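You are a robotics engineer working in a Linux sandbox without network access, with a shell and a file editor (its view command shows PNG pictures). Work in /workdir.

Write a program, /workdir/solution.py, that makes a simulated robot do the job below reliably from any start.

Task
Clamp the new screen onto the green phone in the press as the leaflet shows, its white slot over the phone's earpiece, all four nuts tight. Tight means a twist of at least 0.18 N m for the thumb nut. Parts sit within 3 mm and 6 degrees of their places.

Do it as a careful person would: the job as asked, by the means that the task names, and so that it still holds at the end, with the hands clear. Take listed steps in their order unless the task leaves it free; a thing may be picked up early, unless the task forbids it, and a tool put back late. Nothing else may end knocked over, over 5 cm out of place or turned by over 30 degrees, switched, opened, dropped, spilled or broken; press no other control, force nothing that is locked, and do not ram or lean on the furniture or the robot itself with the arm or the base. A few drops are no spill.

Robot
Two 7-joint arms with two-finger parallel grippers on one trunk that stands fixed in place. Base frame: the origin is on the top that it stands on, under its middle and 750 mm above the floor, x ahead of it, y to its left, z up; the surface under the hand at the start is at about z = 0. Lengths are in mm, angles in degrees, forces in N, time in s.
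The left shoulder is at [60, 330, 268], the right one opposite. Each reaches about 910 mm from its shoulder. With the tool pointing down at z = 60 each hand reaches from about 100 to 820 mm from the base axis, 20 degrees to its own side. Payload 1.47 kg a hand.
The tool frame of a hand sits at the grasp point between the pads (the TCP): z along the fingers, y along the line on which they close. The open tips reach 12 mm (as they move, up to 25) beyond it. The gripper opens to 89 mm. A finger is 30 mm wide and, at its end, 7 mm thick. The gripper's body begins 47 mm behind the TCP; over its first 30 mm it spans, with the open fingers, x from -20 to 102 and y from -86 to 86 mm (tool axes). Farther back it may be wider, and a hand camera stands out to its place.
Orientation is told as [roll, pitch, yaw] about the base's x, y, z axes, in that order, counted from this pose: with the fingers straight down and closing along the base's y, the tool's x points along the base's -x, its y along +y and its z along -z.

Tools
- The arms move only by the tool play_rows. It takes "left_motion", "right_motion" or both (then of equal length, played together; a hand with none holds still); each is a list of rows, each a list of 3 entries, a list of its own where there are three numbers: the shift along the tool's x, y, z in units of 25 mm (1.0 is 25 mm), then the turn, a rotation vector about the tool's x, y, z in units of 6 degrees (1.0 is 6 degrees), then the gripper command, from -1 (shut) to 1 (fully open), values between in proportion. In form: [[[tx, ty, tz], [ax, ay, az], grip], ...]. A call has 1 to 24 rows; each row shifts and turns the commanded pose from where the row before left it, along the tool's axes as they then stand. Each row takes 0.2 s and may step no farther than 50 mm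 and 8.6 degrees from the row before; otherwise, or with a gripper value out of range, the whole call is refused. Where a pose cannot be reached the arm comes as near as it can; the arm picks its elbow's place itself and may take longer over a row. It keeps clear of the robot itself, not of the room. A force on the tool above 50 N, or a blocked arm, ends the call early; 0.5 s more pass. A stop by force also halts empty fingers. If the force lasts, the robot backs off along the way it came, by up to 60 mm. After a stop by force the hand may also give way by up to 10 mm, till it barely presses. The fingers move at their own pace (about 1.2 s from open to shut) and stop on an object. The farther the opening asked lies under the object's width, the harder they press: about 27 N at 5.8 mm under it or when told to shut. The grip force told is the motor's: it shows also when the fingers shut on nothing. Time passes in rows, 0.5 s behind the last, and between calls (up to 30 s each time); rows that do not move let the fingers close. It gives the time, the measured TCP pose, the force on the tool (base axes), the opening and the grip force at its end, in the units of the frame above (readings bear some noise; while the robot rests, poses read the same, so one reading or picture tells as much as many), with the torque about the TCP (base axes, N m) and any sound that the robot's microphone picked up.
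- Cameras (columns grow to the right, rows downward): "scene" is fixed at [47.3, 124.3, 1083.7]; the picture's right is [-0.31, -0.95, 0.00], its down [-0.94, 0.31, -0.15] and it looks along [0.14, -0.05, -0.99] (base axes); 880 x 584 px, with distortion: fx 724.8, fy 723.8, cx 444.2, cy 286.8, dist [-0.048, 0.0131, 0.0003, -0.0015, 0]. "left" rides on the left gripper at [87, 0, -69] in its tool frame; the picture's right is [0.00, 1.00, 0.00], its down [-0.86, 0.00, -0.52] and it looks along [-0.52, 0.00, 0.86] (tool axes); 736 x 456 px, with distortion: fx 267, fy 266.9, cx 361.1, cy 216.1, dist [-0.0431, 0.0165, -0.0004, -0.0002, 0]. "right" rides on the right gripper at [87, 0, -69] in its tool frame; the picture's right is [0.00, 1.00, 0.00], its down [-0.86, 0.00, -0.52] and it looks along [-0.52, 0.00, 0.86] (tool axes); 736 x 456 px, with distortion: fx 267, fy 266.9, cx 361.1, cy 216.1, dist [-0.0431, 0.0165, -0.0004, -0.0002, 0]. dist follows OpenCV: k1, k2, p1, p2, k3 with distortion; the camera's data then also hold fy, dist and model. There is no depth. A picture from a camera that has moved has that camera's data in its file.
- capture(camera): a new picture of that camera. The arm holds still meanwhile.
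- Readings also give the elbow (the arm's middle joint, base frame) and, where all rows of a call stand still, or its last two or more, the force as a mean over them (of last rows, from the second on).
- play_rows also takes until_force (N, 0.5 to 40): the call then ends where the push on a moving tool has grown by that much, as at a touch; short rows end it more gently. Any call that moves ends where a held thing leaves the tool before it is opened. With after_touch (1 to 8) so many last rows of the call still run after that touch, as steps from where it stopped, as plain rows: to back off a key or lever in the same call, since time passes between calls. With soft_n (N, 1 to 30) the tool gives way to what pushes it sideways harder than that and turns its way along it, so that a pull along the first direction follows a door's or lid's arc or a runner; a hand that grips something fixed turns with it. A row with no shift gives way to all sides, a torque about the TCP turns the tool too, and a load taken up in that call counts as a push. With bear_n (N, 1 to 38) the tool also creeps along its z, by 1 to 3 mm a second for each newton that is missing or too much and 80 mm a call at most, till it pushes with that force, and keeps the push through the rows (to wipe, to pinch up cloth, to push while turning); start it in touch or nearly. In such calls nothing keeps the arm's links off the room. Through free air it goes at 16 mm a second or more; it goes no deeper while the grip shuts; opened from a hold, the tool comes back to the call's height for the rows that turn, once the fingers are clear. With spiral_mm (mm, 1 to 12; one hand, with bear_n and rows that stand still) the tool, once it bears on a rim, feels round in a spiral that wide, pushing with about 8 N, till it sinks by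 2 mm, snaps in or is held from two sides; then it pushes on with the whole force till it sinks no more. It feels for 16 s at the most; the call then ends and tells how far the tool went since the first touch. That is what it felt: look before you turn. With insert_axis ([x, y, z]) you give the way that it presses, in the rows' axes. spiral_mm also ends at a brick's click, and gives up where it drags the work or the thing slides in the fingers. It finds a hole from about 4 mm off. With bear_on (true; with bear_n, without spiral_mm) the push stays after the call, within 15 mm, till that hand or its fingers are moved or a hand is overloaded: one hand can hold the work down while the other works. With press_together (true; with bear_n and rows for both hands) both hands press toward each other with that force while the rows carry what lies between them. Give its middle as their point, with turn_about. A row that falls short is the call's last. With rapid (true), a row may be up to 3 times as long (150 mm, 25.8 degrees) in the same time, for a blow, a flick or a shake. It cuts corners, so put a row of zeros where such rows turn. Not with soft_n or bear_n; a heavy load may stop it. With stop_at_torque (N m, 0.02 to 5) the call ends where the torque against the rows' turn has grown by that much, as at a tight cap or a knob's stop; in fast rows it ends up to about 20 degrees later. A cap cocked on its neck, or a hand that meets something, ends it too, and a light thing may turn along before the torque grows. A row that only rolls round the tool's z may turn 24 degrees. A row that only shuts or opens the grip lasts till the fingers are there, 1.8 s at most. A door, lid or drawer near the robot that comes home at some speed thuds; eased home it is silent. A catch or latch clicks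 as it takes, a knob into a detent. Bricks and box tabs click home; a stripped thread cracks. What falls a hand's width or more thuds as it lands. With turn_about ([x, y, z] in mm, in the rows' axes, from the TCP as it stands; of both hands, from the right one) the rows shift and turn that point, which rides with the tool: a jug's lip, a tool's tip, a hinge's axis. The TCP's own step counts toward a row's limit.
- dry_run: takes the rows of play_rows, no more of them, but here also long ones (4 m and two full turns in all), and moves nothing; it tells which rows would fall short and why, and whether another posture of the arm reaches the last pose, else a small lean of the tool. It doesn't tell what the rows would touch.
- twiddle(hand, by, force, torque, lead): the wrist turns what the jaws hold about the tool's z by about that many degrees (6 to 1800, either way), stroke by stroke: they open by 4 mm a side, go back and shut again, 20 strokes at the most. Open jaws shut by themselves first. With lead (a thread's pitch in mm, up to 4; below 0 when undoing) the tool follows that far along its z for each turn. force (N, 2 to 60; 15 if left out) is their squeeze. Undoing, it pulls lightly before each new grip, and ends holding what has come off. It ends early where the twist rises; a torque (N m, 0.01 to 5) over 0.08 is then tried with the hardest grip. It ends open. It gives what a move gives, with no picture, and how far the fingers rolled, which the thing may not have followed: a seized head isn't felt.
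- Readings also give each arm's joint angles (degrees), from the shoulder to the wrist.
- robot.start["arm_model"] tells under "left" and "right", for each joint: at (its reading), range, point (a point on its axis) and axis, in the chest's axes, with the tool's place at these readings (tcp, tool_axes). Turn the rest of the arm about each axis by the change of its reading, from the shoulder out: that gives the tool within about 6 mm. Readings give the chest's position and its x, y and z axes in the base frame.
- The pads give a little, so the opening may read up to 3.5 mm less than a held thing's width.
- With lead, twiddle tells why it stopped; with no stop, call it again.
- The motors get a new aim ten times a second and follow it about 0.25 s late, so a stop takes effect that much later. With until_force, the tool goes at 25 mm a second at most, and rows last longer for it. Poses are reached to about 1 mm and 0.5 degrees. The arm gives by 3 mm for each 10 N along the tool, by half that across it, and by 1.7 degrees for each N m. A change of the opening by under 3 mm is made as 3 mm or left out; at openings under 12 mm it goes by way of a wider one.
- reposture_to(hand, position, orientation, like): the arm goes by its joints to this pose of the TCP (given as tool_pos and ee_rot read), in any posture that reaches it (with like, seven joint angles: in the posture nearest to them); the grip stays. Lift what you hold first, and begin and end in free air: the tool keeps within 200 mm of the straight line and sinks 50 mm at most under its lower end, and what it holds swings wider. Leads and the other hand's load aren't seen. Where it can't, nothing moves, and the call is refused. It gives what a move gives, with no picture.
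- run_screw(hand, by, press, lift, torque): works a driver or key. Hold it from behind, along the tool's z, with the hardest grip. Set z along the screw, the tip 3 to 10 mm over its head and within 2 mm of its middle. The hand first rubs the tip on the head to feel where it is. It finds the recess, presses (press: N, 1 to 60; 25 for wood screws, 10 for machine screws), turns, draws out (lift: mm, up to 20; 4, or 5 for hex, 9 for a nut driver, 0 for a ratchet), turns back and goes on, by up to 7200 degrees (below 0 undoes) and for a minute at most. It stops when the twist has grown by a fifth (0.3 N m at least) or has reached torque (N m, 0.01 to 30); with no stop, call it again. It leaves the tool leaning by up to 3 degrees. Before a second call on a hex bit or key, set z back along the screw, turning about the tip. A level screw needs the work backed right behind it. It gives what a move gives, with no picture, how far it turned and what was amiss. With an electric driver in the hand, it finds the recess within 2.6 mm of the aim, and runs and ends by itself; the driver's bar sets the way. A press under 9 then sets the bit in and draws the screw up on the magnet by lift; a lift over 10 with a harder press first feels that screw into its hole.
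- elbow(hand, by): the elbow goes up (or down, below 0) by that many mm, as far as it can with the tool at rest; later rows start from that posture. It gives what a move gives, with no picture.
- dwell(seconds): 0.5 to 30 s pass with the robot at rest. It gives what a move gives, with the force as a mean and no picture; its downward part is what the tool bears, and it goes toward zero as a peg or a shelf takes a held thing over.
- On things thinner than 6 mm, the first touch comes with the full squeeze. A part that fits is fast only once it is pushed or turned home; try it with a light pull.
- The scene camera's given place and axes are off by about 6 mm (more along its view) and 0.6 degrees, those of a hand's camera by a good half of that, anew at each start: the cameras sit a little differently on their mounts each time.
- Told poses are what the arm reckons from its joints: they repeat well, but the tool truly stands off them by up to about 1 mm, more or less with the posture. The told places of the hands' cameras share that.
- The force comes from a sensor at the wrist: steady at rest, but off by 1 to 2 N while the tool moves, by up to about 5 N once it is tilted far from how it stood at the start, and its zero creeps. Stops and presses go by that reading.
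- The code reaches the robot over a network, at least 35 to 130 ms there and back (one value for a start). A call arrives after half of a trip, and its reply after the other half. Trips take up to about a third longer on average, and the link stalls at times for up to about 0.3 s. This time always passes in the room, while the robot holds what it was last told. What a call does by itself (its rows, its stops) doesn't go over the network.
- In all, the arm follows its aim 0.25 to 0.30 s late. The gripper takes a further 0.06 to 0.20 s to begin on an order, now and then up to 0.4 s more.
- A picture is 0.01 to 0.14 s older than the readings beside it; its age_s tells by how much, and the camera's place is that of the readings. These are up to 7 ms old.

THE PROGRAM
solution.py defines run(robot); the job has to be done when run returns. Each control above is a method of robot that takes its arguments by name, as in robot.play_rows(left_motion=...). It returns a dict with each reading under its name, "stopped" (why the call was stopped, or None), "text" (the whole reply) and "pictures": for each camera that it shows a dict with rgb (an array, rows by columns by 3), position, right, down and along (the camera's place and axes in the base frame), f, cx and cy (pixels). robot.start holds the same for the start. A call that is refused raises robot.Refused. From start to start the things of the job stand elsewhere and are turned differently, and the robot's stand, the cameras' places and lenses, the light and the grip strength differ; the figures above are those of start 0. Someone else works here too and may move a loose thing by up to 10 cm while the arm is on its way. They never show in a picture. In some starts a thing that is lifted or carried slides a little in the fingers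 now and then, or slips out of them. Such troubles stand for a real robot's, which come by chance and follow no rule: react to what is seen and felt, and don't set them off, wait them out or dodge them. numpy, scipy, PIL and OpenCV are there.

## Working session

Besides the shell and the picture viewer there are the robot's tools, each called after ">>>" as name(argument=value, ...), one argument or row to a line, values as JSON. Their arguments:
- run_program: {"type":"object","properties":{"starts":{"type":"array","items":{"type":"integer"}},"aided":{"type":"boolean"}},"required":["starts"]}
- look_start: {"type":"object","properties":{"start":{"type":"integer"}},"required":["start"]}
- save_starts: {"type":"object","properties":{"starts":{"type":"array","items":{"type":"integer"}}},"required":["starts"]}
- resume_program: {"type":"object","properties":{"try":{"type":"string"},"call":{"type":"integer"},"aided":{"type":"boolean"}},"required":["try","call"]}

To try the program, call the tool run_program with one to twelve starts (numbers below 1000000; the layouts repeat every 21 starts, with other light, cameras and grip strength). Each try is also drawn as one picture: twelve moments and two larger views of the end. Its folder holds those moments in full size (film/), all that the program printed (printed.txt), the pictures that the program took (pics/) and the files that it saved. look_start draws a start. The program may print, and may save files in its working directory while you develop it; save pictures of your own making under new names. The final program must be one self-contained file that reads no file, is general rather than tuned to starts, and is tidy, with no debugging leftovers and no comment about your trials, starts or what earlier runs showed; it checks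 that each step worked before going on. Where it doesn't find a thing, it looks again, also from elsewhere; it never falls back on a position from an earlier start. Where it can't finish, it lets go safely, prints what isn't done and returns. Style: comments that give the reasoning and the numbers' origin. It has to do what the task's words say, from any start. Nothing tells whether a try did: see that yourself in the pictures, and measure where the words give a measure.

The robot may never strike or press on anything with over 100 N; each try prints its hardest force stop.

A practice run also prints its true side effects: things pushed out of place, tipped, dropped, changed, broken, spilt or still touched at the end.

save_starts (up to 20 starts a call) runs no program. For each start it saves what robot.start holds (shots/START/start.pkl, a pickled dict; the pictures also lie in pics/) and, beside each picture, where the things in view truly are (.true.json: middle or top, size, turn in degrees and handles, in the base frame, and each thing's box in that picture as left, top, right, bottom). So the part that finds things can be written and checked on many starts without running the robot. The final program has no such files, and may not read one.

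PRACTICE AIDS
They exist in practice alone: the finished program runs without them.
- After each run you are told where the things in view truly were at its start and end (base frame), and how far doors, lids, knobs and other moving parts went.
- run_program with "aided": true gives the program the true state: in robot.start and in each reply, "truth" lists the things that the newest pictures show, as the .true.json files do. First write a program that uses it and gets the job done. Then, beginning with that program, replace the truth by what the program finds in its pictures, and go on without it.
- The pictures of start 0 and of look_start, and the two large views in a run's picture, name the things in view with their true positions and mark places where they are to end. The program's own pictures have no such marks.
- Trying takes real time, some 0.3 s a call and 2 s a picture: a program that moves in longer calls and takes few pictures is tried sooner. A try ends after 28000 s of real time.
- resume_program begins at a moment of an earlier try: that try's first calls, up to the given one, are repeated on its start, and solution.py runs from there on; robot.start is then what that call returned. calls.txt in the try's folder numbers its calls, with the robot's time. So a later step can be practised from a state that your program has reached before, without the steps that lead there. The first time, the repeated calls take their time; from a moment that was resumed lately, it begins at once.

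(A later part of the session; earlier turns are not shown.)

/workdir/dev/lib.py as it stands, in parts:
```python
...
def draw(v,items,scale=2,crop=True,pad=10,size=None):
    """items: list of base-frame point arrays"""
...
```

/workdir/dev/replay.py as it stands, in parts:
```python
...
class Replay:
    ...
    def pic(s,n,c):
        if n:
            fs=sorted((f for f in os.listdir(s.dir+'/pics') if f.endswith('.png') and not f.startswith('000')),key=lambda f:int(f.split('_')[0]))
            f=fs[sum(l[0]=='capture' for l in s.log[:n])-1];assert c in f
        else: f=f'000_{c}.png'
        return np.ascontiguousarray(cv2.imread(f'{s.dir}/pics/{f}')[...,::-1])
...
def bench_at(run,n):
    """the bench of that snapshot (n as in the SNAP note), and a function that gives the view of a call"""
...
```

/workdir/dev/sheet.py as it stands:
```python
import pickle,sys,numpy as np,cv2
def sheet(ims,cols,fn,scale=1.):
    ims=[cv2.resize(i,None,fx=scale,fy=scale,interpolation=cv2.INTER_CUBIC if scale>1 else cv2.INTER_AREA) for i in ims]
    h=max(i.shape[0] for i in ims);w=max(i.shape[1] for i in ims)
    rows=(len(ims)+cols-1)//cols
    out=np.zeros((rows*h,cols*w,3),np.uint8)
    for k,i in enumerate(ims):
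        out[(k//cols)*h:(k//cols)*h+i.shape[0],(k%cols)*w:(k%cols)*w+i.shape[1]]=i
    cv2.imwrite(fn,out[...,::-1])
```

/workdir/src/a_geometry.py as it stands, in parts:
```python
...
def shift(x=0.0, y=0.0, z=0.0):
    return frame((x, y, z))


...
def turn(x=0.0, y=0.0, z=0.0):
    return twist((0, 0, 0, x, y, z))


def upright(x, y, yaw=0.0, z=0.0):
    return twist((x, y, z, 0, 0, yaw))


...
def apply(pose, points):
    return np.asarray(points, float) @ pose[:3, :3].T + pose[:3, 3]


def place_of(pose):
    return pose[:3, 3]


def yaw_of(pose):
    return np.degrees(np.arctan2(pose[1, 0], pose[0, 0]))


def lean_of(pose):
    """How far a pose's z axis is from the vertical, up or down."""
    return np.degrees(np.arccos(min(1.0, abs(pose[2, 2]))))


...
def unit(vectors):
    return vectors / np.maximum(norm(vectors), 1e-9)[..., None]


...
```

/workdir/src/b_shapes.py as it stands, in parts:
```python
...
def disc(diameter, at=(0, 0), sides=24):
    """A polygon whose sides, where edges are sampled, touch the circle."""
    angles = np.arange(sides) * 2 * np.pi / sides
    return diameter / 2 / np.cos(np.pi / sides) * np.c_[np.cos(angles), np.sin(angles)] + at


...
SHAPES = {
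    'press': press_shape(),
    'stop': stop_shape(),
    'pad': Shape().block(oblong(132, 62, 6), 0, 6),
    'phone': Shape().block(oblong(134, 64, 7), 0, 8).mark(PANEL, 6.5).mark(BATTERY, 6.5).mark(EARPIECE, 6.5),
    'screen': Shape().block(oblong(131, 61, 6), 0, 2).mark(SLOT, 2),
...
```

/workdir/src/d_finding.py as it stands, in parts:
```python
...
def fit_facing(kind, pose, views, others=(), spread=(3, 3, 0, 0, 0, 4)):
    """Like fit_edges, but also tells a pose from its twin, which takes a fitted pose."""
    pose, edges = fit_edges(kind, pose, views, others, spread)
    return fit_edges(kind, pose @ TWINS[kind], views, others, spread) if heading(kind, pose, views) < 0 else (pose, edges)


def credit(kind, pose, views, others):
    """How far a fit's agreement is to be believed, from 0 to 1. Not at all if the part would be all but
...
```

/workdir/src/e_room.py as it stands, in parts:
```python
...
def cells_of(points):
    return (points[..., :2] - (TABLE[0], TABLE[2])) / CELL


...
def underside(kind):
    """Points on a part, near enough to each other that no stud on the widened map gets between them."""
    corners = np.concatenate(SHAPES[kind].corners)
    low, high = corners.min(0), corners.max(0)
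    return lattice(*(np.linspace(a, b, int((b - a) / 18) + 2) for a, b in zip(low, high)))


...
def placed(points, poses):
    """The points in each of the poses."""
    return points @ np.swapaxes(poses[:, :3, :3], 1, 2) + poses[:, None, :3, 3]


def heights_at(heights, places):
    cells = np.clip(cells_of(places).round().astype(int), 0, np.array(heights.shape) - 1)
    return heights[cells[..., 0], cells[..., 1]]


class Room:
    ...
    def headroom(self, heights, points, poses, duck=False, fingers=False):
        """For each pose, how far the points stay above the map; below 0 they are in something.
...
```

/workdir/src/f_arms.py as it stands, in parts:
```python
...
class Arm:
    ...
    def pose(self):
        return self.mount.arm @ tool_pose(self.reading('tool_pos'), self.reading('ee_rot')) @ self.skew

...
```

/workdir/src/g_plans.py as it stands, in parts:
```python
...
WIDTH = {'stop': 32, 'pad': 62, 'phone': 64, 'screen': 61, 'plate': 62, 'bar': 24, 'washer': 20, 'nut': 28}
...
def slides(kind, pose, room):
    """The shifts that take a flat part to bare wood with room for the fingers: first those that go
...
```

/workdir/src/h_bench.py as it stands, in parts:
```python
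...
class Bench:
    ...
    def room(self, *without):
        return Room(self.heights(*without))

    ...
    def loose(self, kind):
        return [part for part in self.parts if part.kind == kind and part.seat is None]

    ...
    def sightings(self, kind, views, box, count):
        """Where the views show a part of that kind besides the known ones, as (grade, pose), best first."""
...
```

```bash
cd /workdir; cat src/f_*.py; cat dev/tail.py; cat dev/replay.py; cat dev/resume.py; cat dev/e_stub.py
```

```text
# --------------------------------------------------------------------------------------
# The arms: their postures, and moving them.
# --------------------------------------------------------------------------------------

class Setback(Exception):
    """A step didn't work out; the job looks again and goes on from what it finds."""


class OutOfReach(Setback):
    """The arm can't do what was planned; nothing has changed on the table."""


class PressMoved(Setback):
    """The press isn't where it was last seen."""


# Balls that stand for an arm: 2 for its column, 5 from the shoulder to the elbow, 4 on to the wrist, and
# 7 in the tool frame for the hand. Their radii give the distances that the robot keeps, as dry_run tells them.
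HAND_BALLS = np.array([(0, 0, -240), (0, 0, -165), (0, 41, -75), (0, -41, -75), (87, 0, -70), (0, 22, 0), (0, -22, 0)])
RADII = np.array([63, 63, 63, 55, 55, 60, 65, 65, 65, 62, 80, 82, 75, 48, 48, 22, 25, 25])


class Links:
    """An arm's kinematics from the robot's own model, for many postures at once."""

    def __init__(self, model, chest):
        self.at, self.range = np.array(model['at']), np.array(model['range'])
        self.axes = unit(np.array(model['axis'])) @ chest[:3, :3].T
        self.points = apply(chest, model['point'])
        self.tool = chest @ frame(model['tcp'], np.array(model['tool_axes']).T)
        self.cross = np.cross(np.eye(3), self.axes[:, None])
        self.shoulder = self.points[0]

    def forward(self, joints):
        """The tool's poses, and a point on each joint's axis with that axis."""
        angles = np.radians(joints - self.at)[..., None, None]
        turns = np.eye(3) + np.sin(angles) * self.cross + (1 - np.cos(angles)) * (self.cross @ self.cross)
        rotation, offset = np.tile(np.eye(3), (len(joints), 1, 1)), np.zeros((len(joints), 3))
        points, axes = [], []
        for k, point in enumerate(self.points):
            points.append(rotation @ point + offset)
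            axes.append(rotation @ self.axes[k])
            rotation = rotation @ turns[:, k]
            offset = points[-1] - rotation @ point
        poses = np.tile(np.eye(4), (len(joints), 1, 1))
        poses[:, :3, :3], poses[:, :3, 3] = rotation, offset
        return poses @ self.tool, np.stack(points, 1), np.stack(axes, 1)

    def solve(self, goals, joints, rounds):
        """Moves each posture to its goal by the least joint motion; also tells which got there."""
        low, high = self.range[:, 0] + 3, self.range[:, 1] - 3
        for done in range(rounds + 1):
            poses, points, axes = self.forward(joints)
            # A radian of the tool's turn counts as 250 mm, the length of the hand from the wrist.
            turning = Rotation.from_matrix(goals[:, :3, :3] @ np.swapaxes(poses[:, :3, :3], 1, 2)).as_rotvec()
            error = np.c_[goals[:, :3, 3] - poses[:, :3, 3], 250 * turning]
            if done == rounds or norm(error).max() < 1:
                return joints, norm(error) < 2
            effect = np.concatenate([np.cross(axes, poses[:, None, :3, 3] - points), 250 * axes], 2)
            for _ in range(2):
                square = np.swapaxes(effect, 1, 2) @ effect + 100 * np.eye(6)
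                step = np.degrees(effect @ np.linalg.solve(square, error[..., None]))[..., 0]
                # A joint that is at its limit and would go on is left out, and the others try again.
                effect = effect * ~((joints <= low) & (step < 0) | (joints >= high) & (step > 0))[..., None]
            joints = np.clip(joints + step / np.maximum(abs(step).max(1, keepdims=True) / 30, 1), low, high)

    def balls(self, joints):
        """The centres of the balls that stand for the arm; see RADII."""
        poses, points, _ = self.forward(joints)
        column = np.broadcast_to(self.shoulder - np.outer((180, 90), (0, 0, 1)), (len(joints), 2, 3))
        upper = np.linspace(points[:, 1], points[:, 2], 5, axis=1)
        fore = np.linspace(points[:, 3], points[:, 4], 5, axis=1)[:, 1:]
        return np.concatenate([column, upper, fore, placed(HAND_BALLS, poses)], 1)

    def gap(self, joints, strangers):
        """How far each posture keeps the arm from itself and from the strangers, which are balls too."""
        balls = self.balls(joints)
        own = norm(balls[:, 9:, None] - balls[:, None, :6]) - RADII[9:, None] - RADII[:6]
        other = norm(balls[:, 4:, None] - strangers[:, :3]) - RADII[4:, None] - strangers[:, 3]
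        return np.minimum(own.min((1, 2)), other.min((1, 2)))

    def strain(self, joints, strangers):
        """How awkward each posture is: 0 for a relaxed one, infinite for one that isn't clear."""
        gap = self.gap(joints, strangers)
        margin = np.minimum(joints - self.range[:, 0], self.range[:, 1] - joints)
        strain = ((ramp(margin, 25, 0) ** 2).sum(1) * 2 + ramp(gap, 25, 0) ** 2 * 5
                  + (joints[:, 2] / 90) ** 2 + (joints[:, 4] / 120) ** 2 + 3 * ramp(joints[:, 5], 15, 0)
                  # Nearly stretched out, the arm can't lift straight up.
                  + 3 * ramp(joints[:, 3], 45, 20))
        return np.where(gap > 0, strain, np.inf)

    def postures(self, goals, strangers):
        """The easiest posture for each goal, and its strain."""
        # Seeds: the plain posture and, for goals near the arm's own foot, the elbow swung to either
        # side; each with the hand at three turns.
        kinds = np.array([(0, 0, 0, 120, 0, 60), (30, -25, -30, 160, -20, 45), (-30, -25, 30, 160, 20, 45)], float)
        goals = np.array(goals)
        away = goals[:, :3, 3] - self.shoulder
        bearing = np.degrees(np.arctan2(away[:, 1], away[:, 0])) * self.axes[0, 2]
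        near = norm(away[:, :2]) < 260
        tries = [(k, np.r_[seed[0] + bearing[k], seed[1:], roll]) for k in np.flatnonzero(norm(away[:, :2]) < 900)
                 for seed in (kinds if near[k] else kinds[:1]) for roll in (-120, 0, 120)]
        best, least = np.zeros((len(goals), 7)), np.full(len(goals), np.inf)
        if tries:
            owners, seeds = map(np.array, zip(*tries))
            joints, reached = self.solve(goals[owners], seeds, 25)
            for k, posture, strain in zip(owners, joints, np.where(reached, self.strain(joints, strangers), np.inf)):
                if strain < least[k]:
                    best[k], least[k] = posture, strain
        return best, least


# The pole that carries the scene camera leans back from the mast's plate; as balls (x, y, z, radius).
POLE = np.linspace((-2, 0, 104, 35), (-110, 0, 583, 35), 12)


class Arm:
    """One arm and its camera. `aim` is the pose that the robot was last told, as well as it is known."""

    def __init__(self, robot, side, readings):
        self.robot, self.side, self.readings = robot, side, readings
        chest = frame(readings['chest position'], np.array(readings['chest axes']).T)
        self.links, self.mount = Links(readings['arm_model'][side], chest), Mount()
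        self.skew, self.asked = np.eye(4), OPEN
        self.aim = self.pose
        # Parked, the hand is out to its own side, far enough for the upper arm to stand straight up.
        self.outward = 1 if side == 'left' else -1
        self.rest = upright(*self.links.shoulder[:2] + (260, 370 * self.outward), 180 + 55 * self.outward, TALL + 75) @ DOWN
        self.rest_posture = self.links.postures([self.rest], POLE)[0]
        self.strangers = POLE
        self.parked = False

    def reading(self, name):
        return self.readings[f'{self.side}_{name}']

    @property
    def pose(self):
        return self.mount.arm @ tool_pose(self.reading('tool_pos'), self.reading('ee_rot')) @ self.skew

    @property
    def joints(self):
        return np.array(self.reading('joint angles'))

    @property
    def opening(self):
        return self.reading('gripper_width')

    def call(self, tool, **arguments):
        """Moves by one of the robot's tools; tells why it stopped early or was refused, if so."""
        self.parked = False
        try:
            self.readings.update(getattr(self.robot, tool)(**arguments))
        except self.robot.Refused as refusal:
            self.readings['stopped'] = f'refused: {refusal}'
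        return self.readings['stopped']

    def look(self):
        view = View(self.robot.capture(camera=self.side)['pictures'][self.side], self.mount, self.opening)
        # The camera's told pose and the tool's differ by some tenths of a mm. Parts are measured
        # from the camera, so the tool is reckoned from there too.
        change = inverse(self.pose) @ view.tool
        self.skew, self.aim = self.skew @ change, self.aim @ change
        return view

    def rows(self, poses, step, turn_step):
        rows, here = [], self.aim
        for pose in poses:
            distance, angle = apart(here, pose)
            count = int(max(distance / step, angle / turn_step)) + 1
            for there in [blend(here, pose, k / count) for k in range(1, count + 1)]:
                motion, here = untwist(inverse(here) @ there), there
                rows.append([(motion[:3] / 25).tolist(), (motion[3:] / 6).tolist(), 2 * self.asked / OPEN - 1])
        return rows

    def play(self, rows, **options):
        for first in range(0, len(rows), 24):
            stopped = self.call('play_rows', **{f'{self.side}_motion': rows[first:first + 24]}, **options)
            if stopped:
                self.aim = self.pose
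                return stopped
        return None

    def attempt(self, *poses, step=30.0, **options):
        """Goes through the poses in straight lines; tells whether it got to the last."""
        if self.play(self.rows(poses, step, 8.0), **options):
            return False
        distance, angle = apart(poses[-1], self.pose)
        reached = distance < 4 and angle < 2
        # Each move lands with a scatter of some 0.4 mm that doesn't last, so only half of a miss is believed.
        self.aim = blend(poses[-1], self.pose, 0.5) if reached else self.pose
        return reached

    def move(self, *poses, **options):
        # After a call that has pressed on something, the robot's aim may lie off its pose; one miss shows by how much.
        if not (self.attempt(*poses, **options) or not self.readings['stopped'] and self.attempt(poses[-1], **options)):
            raise Setback(f'the {self.side} hand did not get where it should ({self.readings["stopped"]})')

    def press(self, poses, force, **options):
        """Goes through the poses while the tool bears along its fingers with that force."""
        self.play(self.rows(poses, 4, 8), bear_n=force, **options)
        self.aim = self.pose

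    def roll_left(self):
        """How far the wrist can still roll about the tool's z, the way that screws a nut on."""
        way = np.sign(self.links.axes[6] @ self.links.tool[:3, 2])
        return (way * (self.links.range[6] - self.joints[6])).max() - 5

    def can_follow(self, poses):
        """The robot's own word on whether its rows get through these poses from here."""
        poses = [poses[k] for k in np.unique(np.linspace(0, len(poses) - 1, 24).round().astype(int))]
        try:
            return 'short' not in self.robot.dry_run(**{f'{self.side}_motion': self.rows(poses, 1e3, 1e3)})['text']
        except self.robot.Refused:
            return False

    def set_opening(self, opening):
        self.asked = float(np.clip(opening, 0, OPEN))
        if abs(self.opening - self.asked) > 1:
            self.play(self.rows([self.aim], 1, 1))

    def swing(self, posture, pose=None):
        """Goes to a posture by the joints. The robot strays at most 200 mm from the straight line and
        50 mm under it, so a swing that comes near those bounds is made in halves."""
        way = self.links.forward(np.linspace(self.joints, posture, 21))[0]
        places = way[:, :3, 3]
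        if (norm(places - np.linspace(places[0], places[-1], 21)).max() > 130
                or places[:, 2].min() < places[[0, -1], 2].min() - 30):
            return self.swing((self.joints + posture) / 2) and self.swing(posture, pose)
        pose = way[-1] if pose is None else pose
        told = inverse(self.mount.arm) @ pose @ inverse(self.skew)
        stopped = self.call('reposture_to', hand=self.side, position=place_of(told).tolist(),
                            orientation=roll_pitch_yaw(told).tolist(), like=posture.tolist())
        self.aim = self.pose
        if stopped and stopped.startswith('refused'):
            # Rows may come nearer to the other arm than a swing may.
            return self.attempt(*way[2:-1:2], pose, step=45)
        return not stopped and apart(pose, self.pose)[0] < 10

    def approaches(self, goals):
        """The easiest posture for each goal, and its strain there or on the way in."""
        postures, strains = self.links.postures(goals, self.strangers)
        behind, reached = self.links.solve(backed(goals, HOVER), postures, 8)
        return postures, np.maximum(strains, np.where(reached, self.links.strain(behind, self.strangers), np.inf))

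    def drawn_in(self, pose):
        """The pose moved to where the arm turns freely: 340 mm from the shoulder, ahead of the mast,
        and over all that stands."""
        away = (place_of(pose) - self.links.shoulder) * (1, 1, 0)
        bearing = self.outward * max(self.outward * np.degrees(np.arctan2(away[1], away[0])), -50)
        return at_least(frame(apply(turn(z=bearing), (340, 0, 0)) - away) @ pose, TALL + 75)

    def routes(self, goal, posture, room):
        """Free ways to over a goal, as (poses, postures): direct and low ones first, then high and drawn-in ones."""
        for first, last, drawn_in in ((110, 110, 0), (170, 110, 0), (170, 170, 0), (110, 110, 1), (170, 170, 1),
                                      (240, 240, 1), (TALL + 75, TALL + 75, 0), (TALL + 75, 110, 1), (110, TALL + 75, 1)):
            start, end = at_least(self.aim, first), at_least(goal, last)
            stations = [start, self.drawn_in(start), self.drawn_in(end), end] if drawn_in else [start, end]
            seeds = np.repeat([self.joints, posture], len(stations) // 2, 0)
            postures, reached = self.links.solve(np.array(stations), seeds, 20)
            way = np.concatenate([np.linspace(a, b, 30) for a, b in zip(postures, postures[1:])])
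            # Between its ends the swing may differ from this guess, and is given more room.
            spare = np.minimum(np.sin(np.linspace(0, np.pi, len(way))) * 5, 1)
            if (reached.all() and (self.links.gap(way, self.strangers) > 15 * spare - 15).all()
                    and (room.clearance(self.links.forward(way)[0], self.opening) >= 30 * spare).all()):
                yield stations, postures

    def draw_in(self, room):
        """Gets out of a cramped posture along straight lines, on which the robot itself keeps its arms apart."""
        inside = self.drawn_in(self.aim)
        for start in (at_least(self.aim, height) for height in (110, 170, 240, TALL + 75)):
            if (room.clearance(np.array([blend(start, inside, k / 40) for k in range(41)]), self.opening) > 10).all():
                return self.attempt(start, inside, step=45)
        return False

    def travel(self, goal, posture, room):
        """Takes the empty hand to a pose. A way that the robot gives up is planned anew from where it ended."""
        for skip in (0, 0, 2):
            for stations, postures in itertools.islice(self.routes(goal, posture, room), skip, skip + 1):
                if apart(self.aim, stations[0])[0] > 2:
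                    self.attempt(stations[0], step=45)
                if all(map(self.swing, postures[1:], stations[1:])) and (
                        apart(stations[-1], goal)[0] < 2 or self.attempt(goal, step=45)):
                    return
            self.draw_in(room)
        raise OutOfReach(f'there is no free way for the {self.side} hand')

    def park(self, room):
        if not self.parked:
            self.travel(self.rest, self.rest_posture[0], room)
            self.parked = True


# ---- development only: logging ----
import pickle as _pickle, time as _time, traceback as _tb
_LOG = []
def _fmt(v):
    if isinstance(v, (np.ndarray, list, tuple)):
        return '[' + ' '.join(_fmt(x) for x in v) + ']'
    if isinstance(v, (float, np.floating)):
        return ('%.2f' if abs(v) < 1 else '%.1f' if abs(v) < 20 else '%.0f') % v
    return str(v)[:110]
_NOTES = []
def note(*a):
    _NOTES.append('%d ' % (len(_LOG) + _BASE) + ' '.join(_fmt(v) for v in a))
def truth(arm, name, near=None):
    ts = [t for t in arm.readings.get('truth', []) if (' ' + name) in t['name'] or name == t['name']]
    if near is not None: ts = sorted(ts, key=lambda t: norm(np.array(t['centre']) - near))[:1]
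    return [(t['centre'], t.get('tilt'), t['foot_top_z'][0]) for t in ts]
def trace():
    _NOTES.append(_tb.format_exc()); return ''

def _strip(r):
    r = dict(r)
    if r.get('pictures'):
        r['pictures'] = {c: {k: v for k, v in p.items() if k != 'rgb'} for c, p in r['pictures'].items()}
    return r
class _Rec:
    def __init__(s, robot):
        s._r, s.start, s.Refused = robot, robot.start, robot.Refused
    def __getattr__(s, name):
        def f(**k):
            try:
                r = getattr(s._r, name)(**k)
            except s.Refused as e:
                _LOG.append((name, k, str(e))); note('REFUSED', name, e); raise
            _LOG.append((name, k, _strip(r)))
            if r.get('sound') or 'sound' in r['text']: note('SOUND', r.get('sound'))
            if r.get('stopped') and 'changed by as much' not in r['stopped']: note('STOP', name, r['stopped'][15:] if r['stopped'].startswith('stopped in row') else r['stopped'])
            return r
        return f
_SNAPS = {}
def snap(b):
    n = sum(not isinstance(l[2], str) for l in _LOG) + _BASE
    _SNAPS[n] = _pickle.dumps(dict(
        readings=_strip(b.arms[0].readings), fixed=__import__('zlib').compress(b.fixed.astype(np.float16).tobytes()), rail_yaw=b.rail_yaw,
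        parts=[dict(vars(p)) for p in b.parts], lost=[dict(vars(p)) for p in b.lost], supports={k: (v[0].corners, v[1]) for k, v in b.supports.items()},
        arms=[dict(mount=dict(vars(a.mount)), skew=a.skew, asked=a.asked, aim=a.aim, parked=a.parked) for a in b.arms]))
    return n
def unsnap(robot, data):
    d = _pickle.loads(data)
    robot.start = {**d['readings'], **{k: v for k, v in robot.start.items() if k != 'pictures'}}
    b = Bench(robot)
    b.fixed = np.frombuffer(__import__('zlib').decompress(d['fixed']), np.float16).astype(np.float32).reshape(b.fixed.shape)
    b.rail_yaw = d['rail_yaw']
    for v in d['parts']:
        b.parts.append(Part(v['kind'], v['pose'])); vars(b.parts[-1]).update(v)
    for v in d.get('lost', ()):
        b.lost.append(Part(v['kind'], v['pose'])); vars(b.lost[-1]).update(v)
    b.press = b.loose('press')[0]
    for k, (cs, pose) in d['supports'].items():
        b.supports[k] = (functools.reduce(Shape.solid, cs, Shape()), pose)
    for a, v in zip(b.arms, d['arms']):
        vars(a.mount).update(v.pop('mount')); vars(a).update(v)
    return b
_BASE, _DATA = 0, None
def assemble(bench):
    global Bench
    keep, Bench = Bench, lambda robot: bench
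    _run(None)
#RESUME
_run = run
def run(robot):
    t = _time.process_time()
    try:
        _run(_Rec(robot)) if _DATA is None else resumed(unsnap(_Rec(robot), __import__('base64').b64decode(_DATA)))
    except Exception:
        _NOTES.append(_tb.format_exc()); print('CRASH', _tb.format_exc()[-150:])
    finally:
        if type(robot).__name__ != 'Replay':
            _pickle.dump((_strip(robot.start), _LOG), open('rec.pkl', 'wb'))
            _pickle.dump(_SNAPS, open('snaps.pkl', 'wb'))
            open('notes.txt', 'w').write('\n'.join(_NOTES) + '\ncpu %.0f\n' % (_time.process_time() - t))

# ---- fault injection: INJECT = {kind: chance that a part's first carry drops it}
INJECT = {}
#INJECT
if INJECT:
    _carry, _rng, _dropped = Errand.carry, [None], collections.Counter()
    def _faulty(self):
        if _rng[0] is None: _rng[0] = np.random.default_rng(int(abs(self.part.pose[0, 3] * 1e6 + self.arm.readings['time_s'] * 1e3)) % 2**31)
        if _rng[0].random() < INJECT.get(self.kind, 0) and _dropped[id(self.part)] < INJECT.get('most', 1):
            _dropped[id(self.part)] += 1
            arm = self.arm; rows = arm.rows(self.way, 30.0, 8.0); k = int(_rng[0].integers(1, len(rows) + 1))
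            rows = rows[:k + 3] + [[[0, 0, 0], [0, 0, 0], 0]] * 2
            for j, row in enumerate(rows): row[2] = 2 * (self.width + 3 if j >= k - 1 else arm.asked) / OPEN - 1
            arm.play(rows); arm.aim = arm.pose; arm.play(arm.rows([arm.aim], 1, 1))
            note('DROP', self.kind, k, len(rows), place_of(arm.pose), truth(arm, self.kind, place_of(arm.pose)))
            self.check_grip()
        _carry(self)
    Errand.carry = _faulty
from lib import *
import lib
class End(BaseException): pass
class Replay:
    """Gives back a recorded run's replies; raises End at call `upto`."""
    class Refused(Exception): pass
    def __init__(s,run,upto=10**9):
        s.dir=glob.glob(f'/workdir/runs/{run}*')[0] if '_' not in run else '/workdir/runs/'+run
        s.start,s.log=pickle.load(open(s.dir+'/rec.pkl','rb'));s.i=0;s.upto=upto;s.truth=None
        for c,p in s.start['pictures'].items(): p['rgb']=s.pic(0,c)
    def pic(s,n,c):
        if n:
            fs=sorted((f for f in os.listdir(s.dir+'/pics') if f.endswith('.png') and not f.startswith('000')),key=lambda f:int(f.split('_')[0]))
            f=fs[sum(l[0]=='capture' for l in s.log[:n])-1];assert c in f
        else: f=f'000_{c}.png'
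        return np.ascontiguousarray(cv2.imread(f'{s.dir}/pics/{f}')[...,::-1])
    def reply(s,i):
        n,k,r=s.log[i-1]
        if n=='capture': r=dict(r,pictures={c:dict(p,rgb=s.pic(i,c)) for c,p in r['pictures'].items()})
        return r
    def __getattr__(s,name):
        def f(**k):
            if s.i>=min(len(s.log),s.upto): raise End
            n,k0,r=s.log[s.i]
            if n!=name: print('DIVERGED at',s.i+1,n,name);raise End
            s.i+=1
            if isinstance(r,str): raise s.Refused(r)
            s.truth=r.get('truth',s.truth)
            return s.reply(s.i)
        return f
def locals_at_end(f):
    """runs f; on any exception gives {function name: locals}"""
    import traceback
    try: f()
    except BaseException as e:
        tb=e.__traceback__;out={}
        while tb: out[tb.tb_frame.f_code.co_name]=tb.tb_frame.f_locals;tb=tb.tb_next
        print('ended by',type(e).__name__,e);return out
def bench_at(run,n):
    """the bench of that snapshot (n as in the SNAP note), and a function that gives the view of a call"""
    import zlib
    R=Replay(run);d=pickle.loads(pickle.load(open(R.dir+'/snaps.pkl','rb'))[n]);R.start={**d['readings'],**R.start} if 'arm_model' not in R.start else R.start
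    b=Bench(R);b.fixed=np.frombuffer(zlib.decompress(d['fixed']),np.float16).astype(np.float32).reshape(b.fixed.shape);b.rail_yaw=d['rail_yaw']
    for v in d['parts']: b.parts.append(Part(v['kind'],v['pose']));vars(b.parts[-1]).update(v)
    for v in d.get('lost',()): b.lost.append(Part(v['kind'],v['pose']));vars(b.lost[-1]).update(v)
    b.press=b.loose('press')[0]
    for k,(cs,pose) in d['supports'].items(): b.supports[k]=(functools.reduce(Shape.solid,cs,Shape()),pose)
    b.arms[0].readings.update(d['readings'])
    for a,v in zip(b.arms,d['arms']): vars(a.mount).update(v.pop('mount'));vars(a).update(v)
    def view(i):
        c=R.log[i-1][1]['camera'];w=next(l[2][c+'_gripper_width'] for l in R.log[i-1::-1] if isinstance(l[2],dict) and 'time_s' in l[2])
        return View(R.reply(i)['pictures'][c],b.arms[c=='left'].mount,w)
    return b,view,R
# resume.py RUN_startS CALL [exp.py] : builds solution.py that goes on from that snapshot (exp.py defines resumed(bench))
import sys,pickle,base64,glob
S=pickle.load(open(f'/workdir/runs/{sys.argv[1]}/snaps.pkl','rb'));n=int(sys.argv[2])
exp=open(sys.argv[3]).read() if len(sys.argv)>3 else 'def resumed(bench):\n    assemble(bench)\n'
src=''.join(open(f).read() for f in sorted(glob.glob('/workdir/src/*.py')))
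open('/workdir/solution.py','w').write(src+open('/workdir/dev/tail.py').read().replace('#RESUME',f'_BASE, _DATA = {n}, {base64.b64encode(S[n])!r}\n'+exp))
def resumed(bench):
    for p in bench.loose('phone'): p.stubborn=True
    keep=Job.undone
    Job.undone=lambda self:(u for u in keep(self) if u[0] in('phone','screen'))
    assemble(bench)
```

```bash
cd /workdir; cut -c1-200 runs/038_start219/printed.txt | head -120
```

```text
Not done (the screen can be neither grasped nor slid clear): 1 screen to put on
```

```bash
cd /workdir; cut -c1-190 runs/038_start219/notes.txt | grep -v -e '^[0-9]* SNAP' | head -120; grep SNAP runs/038_start219/notes.txt | awk '{printf "%s/%s ", $1, $3}'; cat dev/pics.py; cat dev/lib.py | head -40
```

```text
226 SLIDE phone [-50 0.00 0.00] 4.1 [[[315 469 13.0] 17 -1.0]]
227 slid [252 470 31] [1.4 -1.3 7.6] [[[269 470 5.0] 3 0.00]] [[[327 480 11.0] 19 0.00]]
236 sightings [0.48 272 470 2.1 5.1] [0.00 78 320 0.00 0.00] [0.00 342 328 8.2 9.2]
257 sightings [0.77 267 470 0.00 0.00] [0.24 493 -683 0.00 0.00] [0.12 -28 7.3 12.9 12.8]
264 sightings [0.43 271 470 0.00 0.00] [0.00 78 321 0.00 0.00] [0.00 342 328 7.6 10.6]
273 sightings [0.00 413 -499 0.00 0.00] [0.00 569 -630 0.00 0.00] [0.00 346 258 20.0 0.00]
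282 sightings [0.00 344 258 16.8 0.00]
282 SETBACK a phone is nowhere to be seen
306 sightings [0.81 266 471 0.00 0.00] [0.13 524 -663 -1.9 42] [0.11 306 -221 7.9 41]
312 sightings [0.49 272 470 2.1 5.2] [0.00 78 321 0.00 0.00] [0.00 341 338 3.0 30]
323 sightings [0.10 462 -667 37 53] [0.00 393 -522 29 26] [0.00 588 -629 0.00 0.00]
338 sightings [0.00 308 -220 19.2 20] [0.00 262 -373 0.00 0.00] [0.00 437 -327 5.3 9.3]
338 SETBACK a phone is nowhere to be seen
362 sightings [0.09 305 -220 11.3 37] [0.00 266 477 0.00 0.00] [0.00 488 -684 0.00 0.00]
374 sightings [0.00 406 -413 0.00 0.00] [0.00 332 -264 0.00 0.00] [0.00 263 -378 0.00 0.00]
381 sightings [0.38 272 470 0.00 0.00] [0.00 77 326 0.09 16.9] [0.00 340 333 10.2 15.6]
390 sightings [0.00 428 -503 28 16.4] [0.00 581 -629 0.00 0.00] [0.00 591 -549 0.00 0.00]
390 SETBACK a phone is nowhere to be seen
411 sightings [0.54 272 470 0.00 0.00] [0.22 494 -688 0.00 0.00] [0.03 -34 1.8 7.2 18.1]
417 sightings [0.47 270 470 0.00 0.00] [0.00 81 324 -0.53 14.4] [0.00 348 333 -1.3 28]
426 sightings [0.00 574 -631 0.00 0.00] [0.00 408 -496 0.00 0.00] [0.00 575 -549 0.00 0.00]
435 sightings [0.00 344 258 16.6 0.00]
435 SETBACK a phone is nowhere to be seen
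459 sightings [0.10 527 -667 -0.88 39] [0.00 272 477 0.00 0.00] [0.00 306 -215 0.00 0.00]
468 sightings [0.00 421 -497 0.00 0.00] [0.00 595 -631 0.00 0.00] [0.00 602 -541 37 18.3]
475 sightings [0.52 272 470 2.0 5.1] [0.00 79 319 0.00 0.00] [0.00 342 331 14.0 0.00]
475 REFOUND phone [272 470 2.0] 5.1 None 0.52 [[[267 470 6.0] 3 0.00]]
475 PLAN phone left [272 470 2.0] None 11.7 15.4 15.0 [-52 -19.2 28 173 46 35 23]
479 follow [0.01 0.38 0.04] 0.54 0.00
482 follow [-1.3 -0.46 0.14] 0.40 0
484 SETBACK the phone is not where it was
491 sightings [0.44 271 470 5.2 4.4] [0.00 79 318 0.00 0.00] [0.00 346 333 -7.8 35]
513 sightings [0.12 306 -220 10.7 36] [0.00 266 477 0.00 0.00] [0.00 489 -686 -4.7 60]
521 sightings [0.03 265 -380 3.0 45] [0.00 311 -215 0.00 0.00] [0.00 438 -326 3.6 14.2]
530 sightings [0.52 272 470 1.4 5.0] [0.00 80 321 0.00 0.00] [0.00 342 328 12.3 4.1]
530 REFOUND phone [272 470 1.4] 5.0 None 0.52 [[[267 470 6.0] 3 0.00]]
530 SETBACK the phone can be neither grasped nor slid clear
530 PLAN phone left [272 470 1.4] None 13.4 15.2 15.0 [-40 -18.1 14.6 174 40 32 -152]
534 follow [0.58 0.29 -0.07] 0.61 2.5
537 follow [0.23 -0.42 -0.33] 0.49 0
540 SETBACK the left hand did not get where it should (stopped in row 6 (left hand): the force on the tool changed by as m
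548 sightings [0.49 271 470 0.00 0.00] [0.00 79 317 0.00 0.00] [0.00 343 324 10.6 3.7]
568 sightings [0.38 276 470 22 3.9] [0.23 494 -689 0.00 0.00] [0.11 -47 8.7 0.00 0.00]
576 sightings [0.52 274 471 2.0 4.7] [0.00 78 330 0.00 0.00] [0.00 343 326 9.9 3.6]
576 REFOUND phone [274 471 2.0] 4.7 None 0.52 [[[269 470 6.0] 3 0.00]]
581 SLIDE phone [-42 74 0.00] 3.5 [[[269 470 6.0] 3 0.00]]
582 slid [227 544 29] [0.60 -1.5 5.7] [[[228 539 4.0] 0 0.00]] [[[324 481 10.0] 18 0.00]]
591 sightings [0.82 228 539 0.00 0.00] [0.00 328 480 1.2 11.3] [0.00 75 331 0.00 0.00]
591 REFOUND phone [228 539 0.00] 0.00 None 0.82 [[[228 539 4.0] 0 0.00]]
591 PLAN phone left [228 539 0.00] 0 2.4 0.00 0.00 [-51 -7.8 -1.3 168 -0.52 19.6 -142]
595 follow [0.33 -0.23 0.07] 0.76 2.7
598 follow [0.36 -0.16 0.00] 0.77 0
600 grip 0.10 [-0.40 0.10 0.40]
601 follow [0.46 -0.13 0.22] 0.72 0
603 held [-0.22 0.15 0.45 -0.55 0.54 -0.09] 0.80
603 press [-0.27 0.77 0.18] 0.22 0.82
605 held [-0.19 0.16 0.41 -0.32 0.49 -0.07] 0.81
605 press [-0.26 -0.13 -0.02] 0.86 0.80
607 down [-0.02 0.29 0.56] [0.00 0.40 0.20] True
610 press [-0.52 -0.03 -0.11] 0.42 0.79
610 placed [-1.3 0.46 0.39 -0.39 -0.10 -0.05] 0.89
610 follow [-1.2 0.47 -0.05] 0.88 2.7
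610 SETBACK no hand can take the screen
617 sightings [0.81 325 481 10.1 17.3] [0.02 346 331 12.0 0.00] [0.00 344 256 26 0.00]
617 REFOUND screen [325 481 10.1] 17.3 None 0.81 [[[324 481 10.0] 18 0.00]]
617 SETBACK the screen can be neither grasped nor slid clear
617 SETBACK no hand can take the screen
623 sightings [0.83 325 481 9.9 17.5] [0.03 345 331 12.0 0.00] [0.00 344 256 26 0.00]
623 REFOUND screen [325 481 9.9] 17.5 None 0.83 [[[324 481 10.0] 18 0.00]]
623 SETBACK the screen can be neither grasped nor slid clear
623 SETBACK no hand can take the screen
629 sightings [0.84 325 481 10.0 17.6] [0.03 346 325 11.1 15.4] [0.00 344 256 25 0.00]
629 REFOUND screen [325 481 10.0] 17.6 None 0.84 [[[324 481 10.0] 18 0.00]]
629 SETBACK the screen can be neither grasped nor slid clear
629 SETBACK no hand can take the screen
635 sightings [0.82 325 481 10.1 18.1] [0.00 346 322 10.8 20] [0.00 344 256 25 0.00]
635 REFOUND screen [325 481 10.1] 18.1 None 0.82 [[[324 481 10.0] 18 0.00]]
635 SETBACK the screen can be neither grasped nor slid clear
635 SETBACK no hand can take the screen
641 sightings [0.83 325 481 9.9 17.4] [0.01 345 331 12.0 0.00] [0.00 344 256 26 0.00]
641 REFOUND screen [325 481 9.9] 17.4 None 0.83 [[[324 481 10.0] 18 0.00]]
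641 SETBACK the screen can be neither grasped nor slid clear
641 SETBACK no hand can take the screen
647 sightings [0.84 325 481 10.0 17.5] [0.04 345 331 12.0 0.00] [0.00 344 257 26 0.00]
647 REFOUND screen [325 481 10.0] 17.5 None 0.84 [[[324 481 10.0] 18 0.00]]
647 SETBACK the screen can be neither grasped nor slid clear
648 GAVE UP
cpu 71
221/221 228/228 282/282 338/338 390/390 435/435 475/475 484/484 530/530 530/530 540/540 576/576 583/583 591/591 610/610 610/610 617/617 617/617 617/617 623/623 623/623 623/623 629/629 629/629 629/629 635/635 635/635 635/635 641/641 641/641 641/641 647/647 # pics.py RUN half call call ... : crops round the fingertips of those captures -> /tmp/v.png
from replay import *
R=Replay(sys.argv[1]);h=int(sys.argv[2]);ims=[]
for n in map(int,sys.argv[3:]):
    while R.log[n-1][0]!='capture': n+=1
    c=R.log[n-1][1]['camera'];im=R.pic(n,c)[...,::-1]
    if h: im=np.pad(im,((200,200),(200,200),(0,0)))[200+230-h:200+230+h,200+361-h:200+361+h];im=cv2.resize(im,(400,400),interpolation=cv2.INTER_CUBIC)
    im=np.ascontiguousarray(im);cv2.putText(im,str(n),(5,20),0,.7,(0,255,0),2);ims.append(im)
w=4 if h else 2
while len(ims)%w: ims.append(ims[0]*0)
cv2.imwrite('/tmp/v.png',np.vstack([np.hstack(ims[i:i+w]) for i in range(0,len(ims),w)]))
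import glob,pickle,sys,os
sys.path.insert(0,'/workdir/dev')
from sheet import sheet
def source(): return ''.join(open(f).read() for f in sorted(glob.glob('/workdir/src/*.py')))
import numpy as np
np.set_printoptions(suppress=True,linewidth=200,precision=2)
def note(*a): pass
def truth(*a): pass
exec(source(),globals())
NAMES={'press base':'press','corner stop':'stop','silicone pad':'pad','screenless phone':'phone','new screen':'screen','press plate':'plate','clamp bar':'bar','thick washer':'washer','thumb nut':'nut'}
def true_pose(t):
    k=NAMES[t['name']];c=t['centre'];T=upright(c[0],c[1],t['yaw'],t['foot_top_z'][0])
    if k=='stop':T=T@shift(8,8)
    if k=='bar':T=T@turn(z=90)
    return k,T
def load(run):
    L=pickle.load(open(f'/workdir/runs/{run}/log.pkl','rb'));m={'left':Mount(),'right':Mount()};V=[];tr={}
    for l in L:
        for t in l[2].get('truth',[]):
            if t['name'] in NAMES: tr[(t['name'],tuple(t['centre']))]=true_pose(t)
        if l[1]=='scene':continue
        v=View(l[2]['pictures'][l[1]],m[l[1]],l[3][l[1]+'_gripper_width']);v.side=l[1];v.tag=l[0];V.append(v)
    return V,m,list(tr.values())
SURVEYS=sorted([os.path.basename(d) for d in glob.glob('/workdir/runs/01[01]_start*')],key=lambda s:int(s.split('start')[1])%21)
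def draw(v,items,scale=2,crop=True,pad=10,size=None):
    """items: list of base-frame point arrays"""
    im=cv2.resize(v.rgb,None,fx=scale,fy=scale,interpolation=cv2.INTER_CUBIC);al=[]
    for P in items:
        uv=(v.pixels(P)+.5)*scale-.5;al.append(uv)
        for u in uv: cv2.circle(im,(int(u[0]*16),int(u[1]*16)),14,(255,0,255),-1,cv2.LINE_AA,4)
    if crop:
        uv=np.concatenate(al);lo=np.maximum(uv.min(0)-pad*scale,0).astype(int);hi=(uv.max(0)+pad*scale).astype(int);im=im[lo[1]:hi[1],lo[0]:hi[0]]
    if size: f=size/max(im.shape[:2]);im=cv2.resize(im,None,fx=f,fy=f,interpolation=cv2.INTER_AREA)
    return np.ascontiguousarray(im)
def start_truth(s):
    import json;tr={}
    for f in glob.glob(f'/workdir/shots/{s}/**/*.true.json',recursive=True):
        d=json.load(open(f));d=d if isinstance(d,list) else d.get('things',d)
        for t in d:
            if t['name'] in NAMES: tr[(t['name'],tuple(t['centre']))]=true_pose(t)
```

```bash
cd /workdir/dev; export OMP_NUM_THREADS=1; cat > t33.py <<'E'
from replay import *
b,view,R=bench_at('038_start219',228)
caps=[i+1 for i,l in enumerate(R.log) if l[0]=='capture']
print(caps[:30])
V=[view(i) for i in caps if 228-221<i<=236-221]
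print([p.kind for p in b.lost],[(p.kind,place_of(p.pose),lean_of(p.pose)) for p in b.parts if p.kind in('screen',)])
ims=[]
for v in V:
    P=apply(upright(269,470,yaw_of(b.lost[0].pose),0),SHAPES['phone'].edges[:,:3])
    S=[apply(p.pose,SHAPES['screen'].edges[:,:3]) for p in b.parts if p.kind=='screen']
    ims.append(draw(v,[P[:1]*0+P.min(0),P[:1]*0+P.max(0)]+S,2,pad=40,size=520))
h=max(i.shape[0] for i in ims)
cv2.imwrite('/tmp/v.png',np.hstack([np.pad(i,((0,h-i.shape[0]),(0,0),(0,0))) for i in ims])[...,::-1])
E
python3 t33.py
```

```text
[ WARN:0@0.333] global loadsave.cpp:275 findDecoder imread_('/workdir/runs/038_start219/pics/000_left.png'): can't open/read file: check file path/integrity
Traceback (most recent call last):
  File "/workdir/dev/t33.py", line 2, in <module>
    b,view,R=bench_at('038_start219',228)
             ~~~~~~~~^^^^^^^^^^^^^^^^^^^^
  File "/workdir/dev/replay.py", line 42, in bench_at
    R=Replay(run);d=pickle.loads(pickle.load(open(R.dir+'/snaps.pkl','rb'))[n]);R.start={**d['readings'],**R.start} if 'arm_model' not in R.start else R.start
  File "/workdir/dev/replay.py", line 10, in __init__
    for c,p in s.start['pictures'].items(): p['rgb']=s.pic(0,c)
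                                                     ~~~~~^^^^^
  File "/workdir/dev/replay.py", line 16, in pic
    return np.ascontiguousarray(cv2.imread(f'{s.dir}/pics/{f}')[...,::-1])
                                ~~~~~~~~~~~~~~~~~~~~~~~~~~~~~~~^^^^^^^^^^
TypeError: 'NoneType' object is not subscriptable
```

View /tmp/v.png

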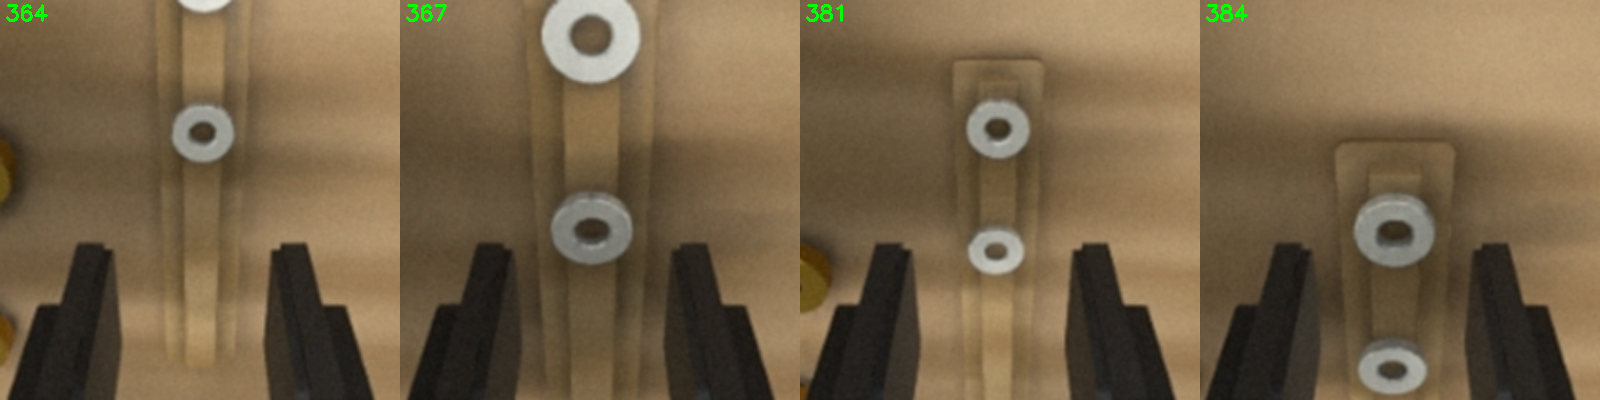

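```bash
cd /workdir/dev; export OMP_NUM_THREADS=1; ls ../runs/038_start219/pics | head -8; ls ../runs/038_start219/pics | wc -l; python3 - <<'E'
import re
s=open('replay.py').read()
s=s.replace("        for c,p in s.start['pictures'].items(): p['rgb']=s.pic(0,c)\n","        for c,p in (s.start.get('pictures') or {}).items():\n            if os.path.exists(f'{s.dir}/pics/000_{c}.png'): p['rgb']=s.pic(0,c)\n")
s=s.replace("f=fs[sum(l[0]=='capture' for l in s.log[:n])-1];assert c in f","f=fs[::-1][sum(l[0]=='capture' for l in s.log[n:])];assert c in f")
open('replay.py','w').write(s)
E
python3 t33.py
```

```text
255_left.json
255_left.png
267_left.json
267_left.png
269_left.json
269_left.png
271_left.json
271_left.png
310
[11, 13, 15, 17, 19, 21, 23, 25, 30, 32, 34, 36, 39, 41, 43, 47, 50, 52, 55, 59, 61, 63, 67, 71, 73, 77, 79, 81, 83, 85]
['phone'] [('screen', array([353.69, 481.08,  12.  ]), np.float64(0.0))]
```

View /tmp/v.png

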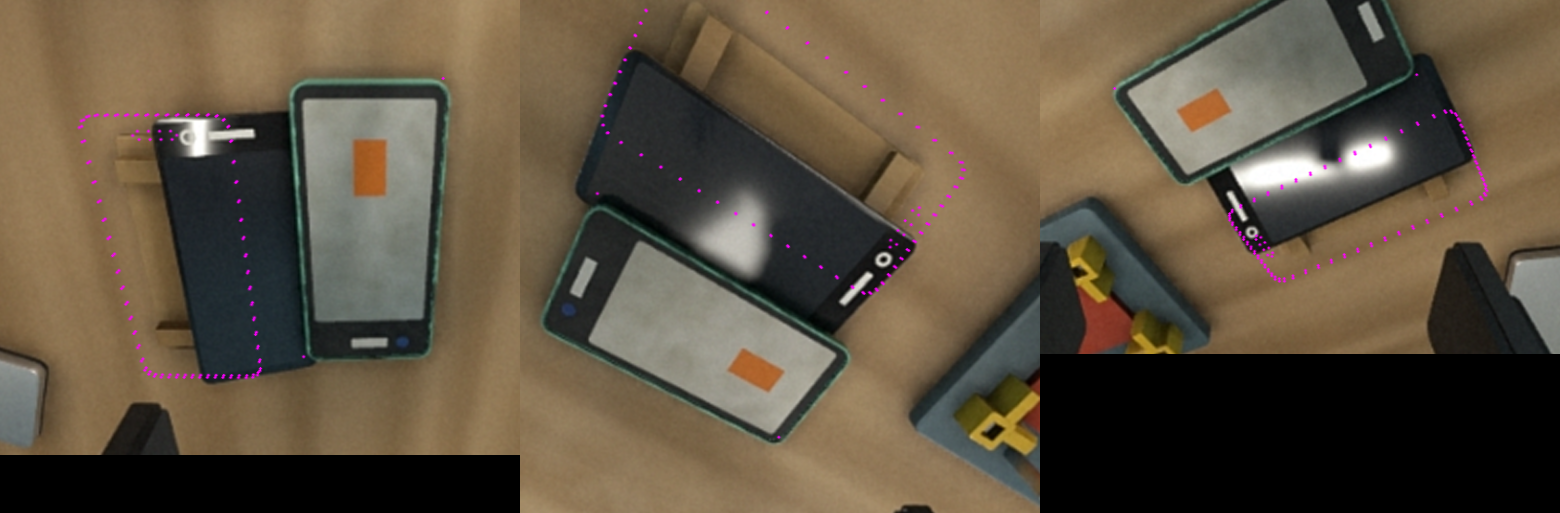

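```bash
cd /workdir/dev; export OMP_NUM_THREADS=1; cat > t34.py <<'E'
from replay import *
import time
b,view,R=bench_at('038_start219',228)
V=[view(i) for i in (11,13,15)]
others=b.others()
ph=b.lost[0]
g,p=b.sightings('phone',V,np.repeat(place_of(ph.pose)[:2],2)+(-170,170,-170,170),5)[0]
print(g,place_of(p),lean_of(p),yaw_of(p))
for name,o in (('stale',others),('without',b.others(*b.loose('screen')))):
  for dy in (-6,-3,0,3,6):
    for t in (0,):
      s=p@shift(0,dy,0)@turn(x=t)
      q,e=fit_facing('phone',s,V,o,(3,3,3,6,6,4));print(name,dy,t,place_of(q),round(lean_of(q),1),round(e,2),round(credit('phone',q,V,o),2))
b,view,R=bench_at('038_start219',617)
part=b.loose('screen')[0];room=b.room(part);pose=part.pose;kind='screen'
print(place_of(pose),pose[:3,2],yaw_of(pose),[place_of(s) for s in slides(kind,pose,room)])
points, level = underside(kind) * (1, 1, 0), upright(*place_of(pose)[:2], yaw_of(pose))
roomy = np.r_[points, points * (1, 1 + 20 / WIDTH[kind], 0)]
for way in unit(disc(1)):
    poses = np.array([shift(*by * way) @ level for by in range(0, 170, 5)])
    under = heights_at(room.near, placed(points, poses)).mean(1)
    taller = (heights_at(room.wide, placed(points, poses)) > apply(pose, points)[:, 2].max() + 2).mean(1)
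    clear = [k for k in np.flatnonzero(room.headroom(room.wide, roomy, poses) >= 0) if k >= 6]
    print(way,clear[:3],under[:12:2],taller[:12:2])
h=room.bare;im=cv2.applyColorMap((np.sqrt(np.clip(h/100,0,1))*255).astype(np.uint8),cv2.COLORMAP_JET)
for u in cells_of(apply(pose,points)): im[int(u[0]),int(u[1])]=255
cv2.imwrite('/tmp/v.png',cv2.resize(im[::-1,::-1][:,:400],None,fx=2.5,fy=2.5,interpolation=cv2.INTER_NEAREST))
E
python3 t34.py
```

```text
0.4755381604696673 [272.42 470.05   2.05] 5.122676110438372 90.02257111274074
stale -6 0 [280.89 470.06   2.15] 2.3 0.32 1.0
stale -3 0 [272.45 470.01   2.08] 5.3 0.52 1.0
stale 0 0 [272.44 470.02   2.08] 5.3 0.53 1.0
stale 3 0 [267.22 469.99   1.61] 3.6 0.81 1.0
stale 6 0 [267.22 469.99   1.6 ] 3.6 0.81 1.0
without -6 0 [280.89 470.06   2.15] 2.3 0.32 1.0
without -3 0 [272.45 470.01   2.08] 5.3 0.52 1.0
without 0 0 [272.44 470.02   2.08] 5.3 0.53 1.0
without 3 0 [267.22 469.99   1.61] 3.6 0.81 1.0
without 6 0 [267.22 469.99   1.6 ] 3.6 0.81 1.0Traceback (most recent call last):
  File "/workdir/dev/t34.py", line 15, in <module>
    part=b.loose('screen')[0];room=b.room(part);pose=part.pose;kind='screen'
         ~~~~~~~~~~~~~~~~~^^^
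IndexError: list index out of range
```

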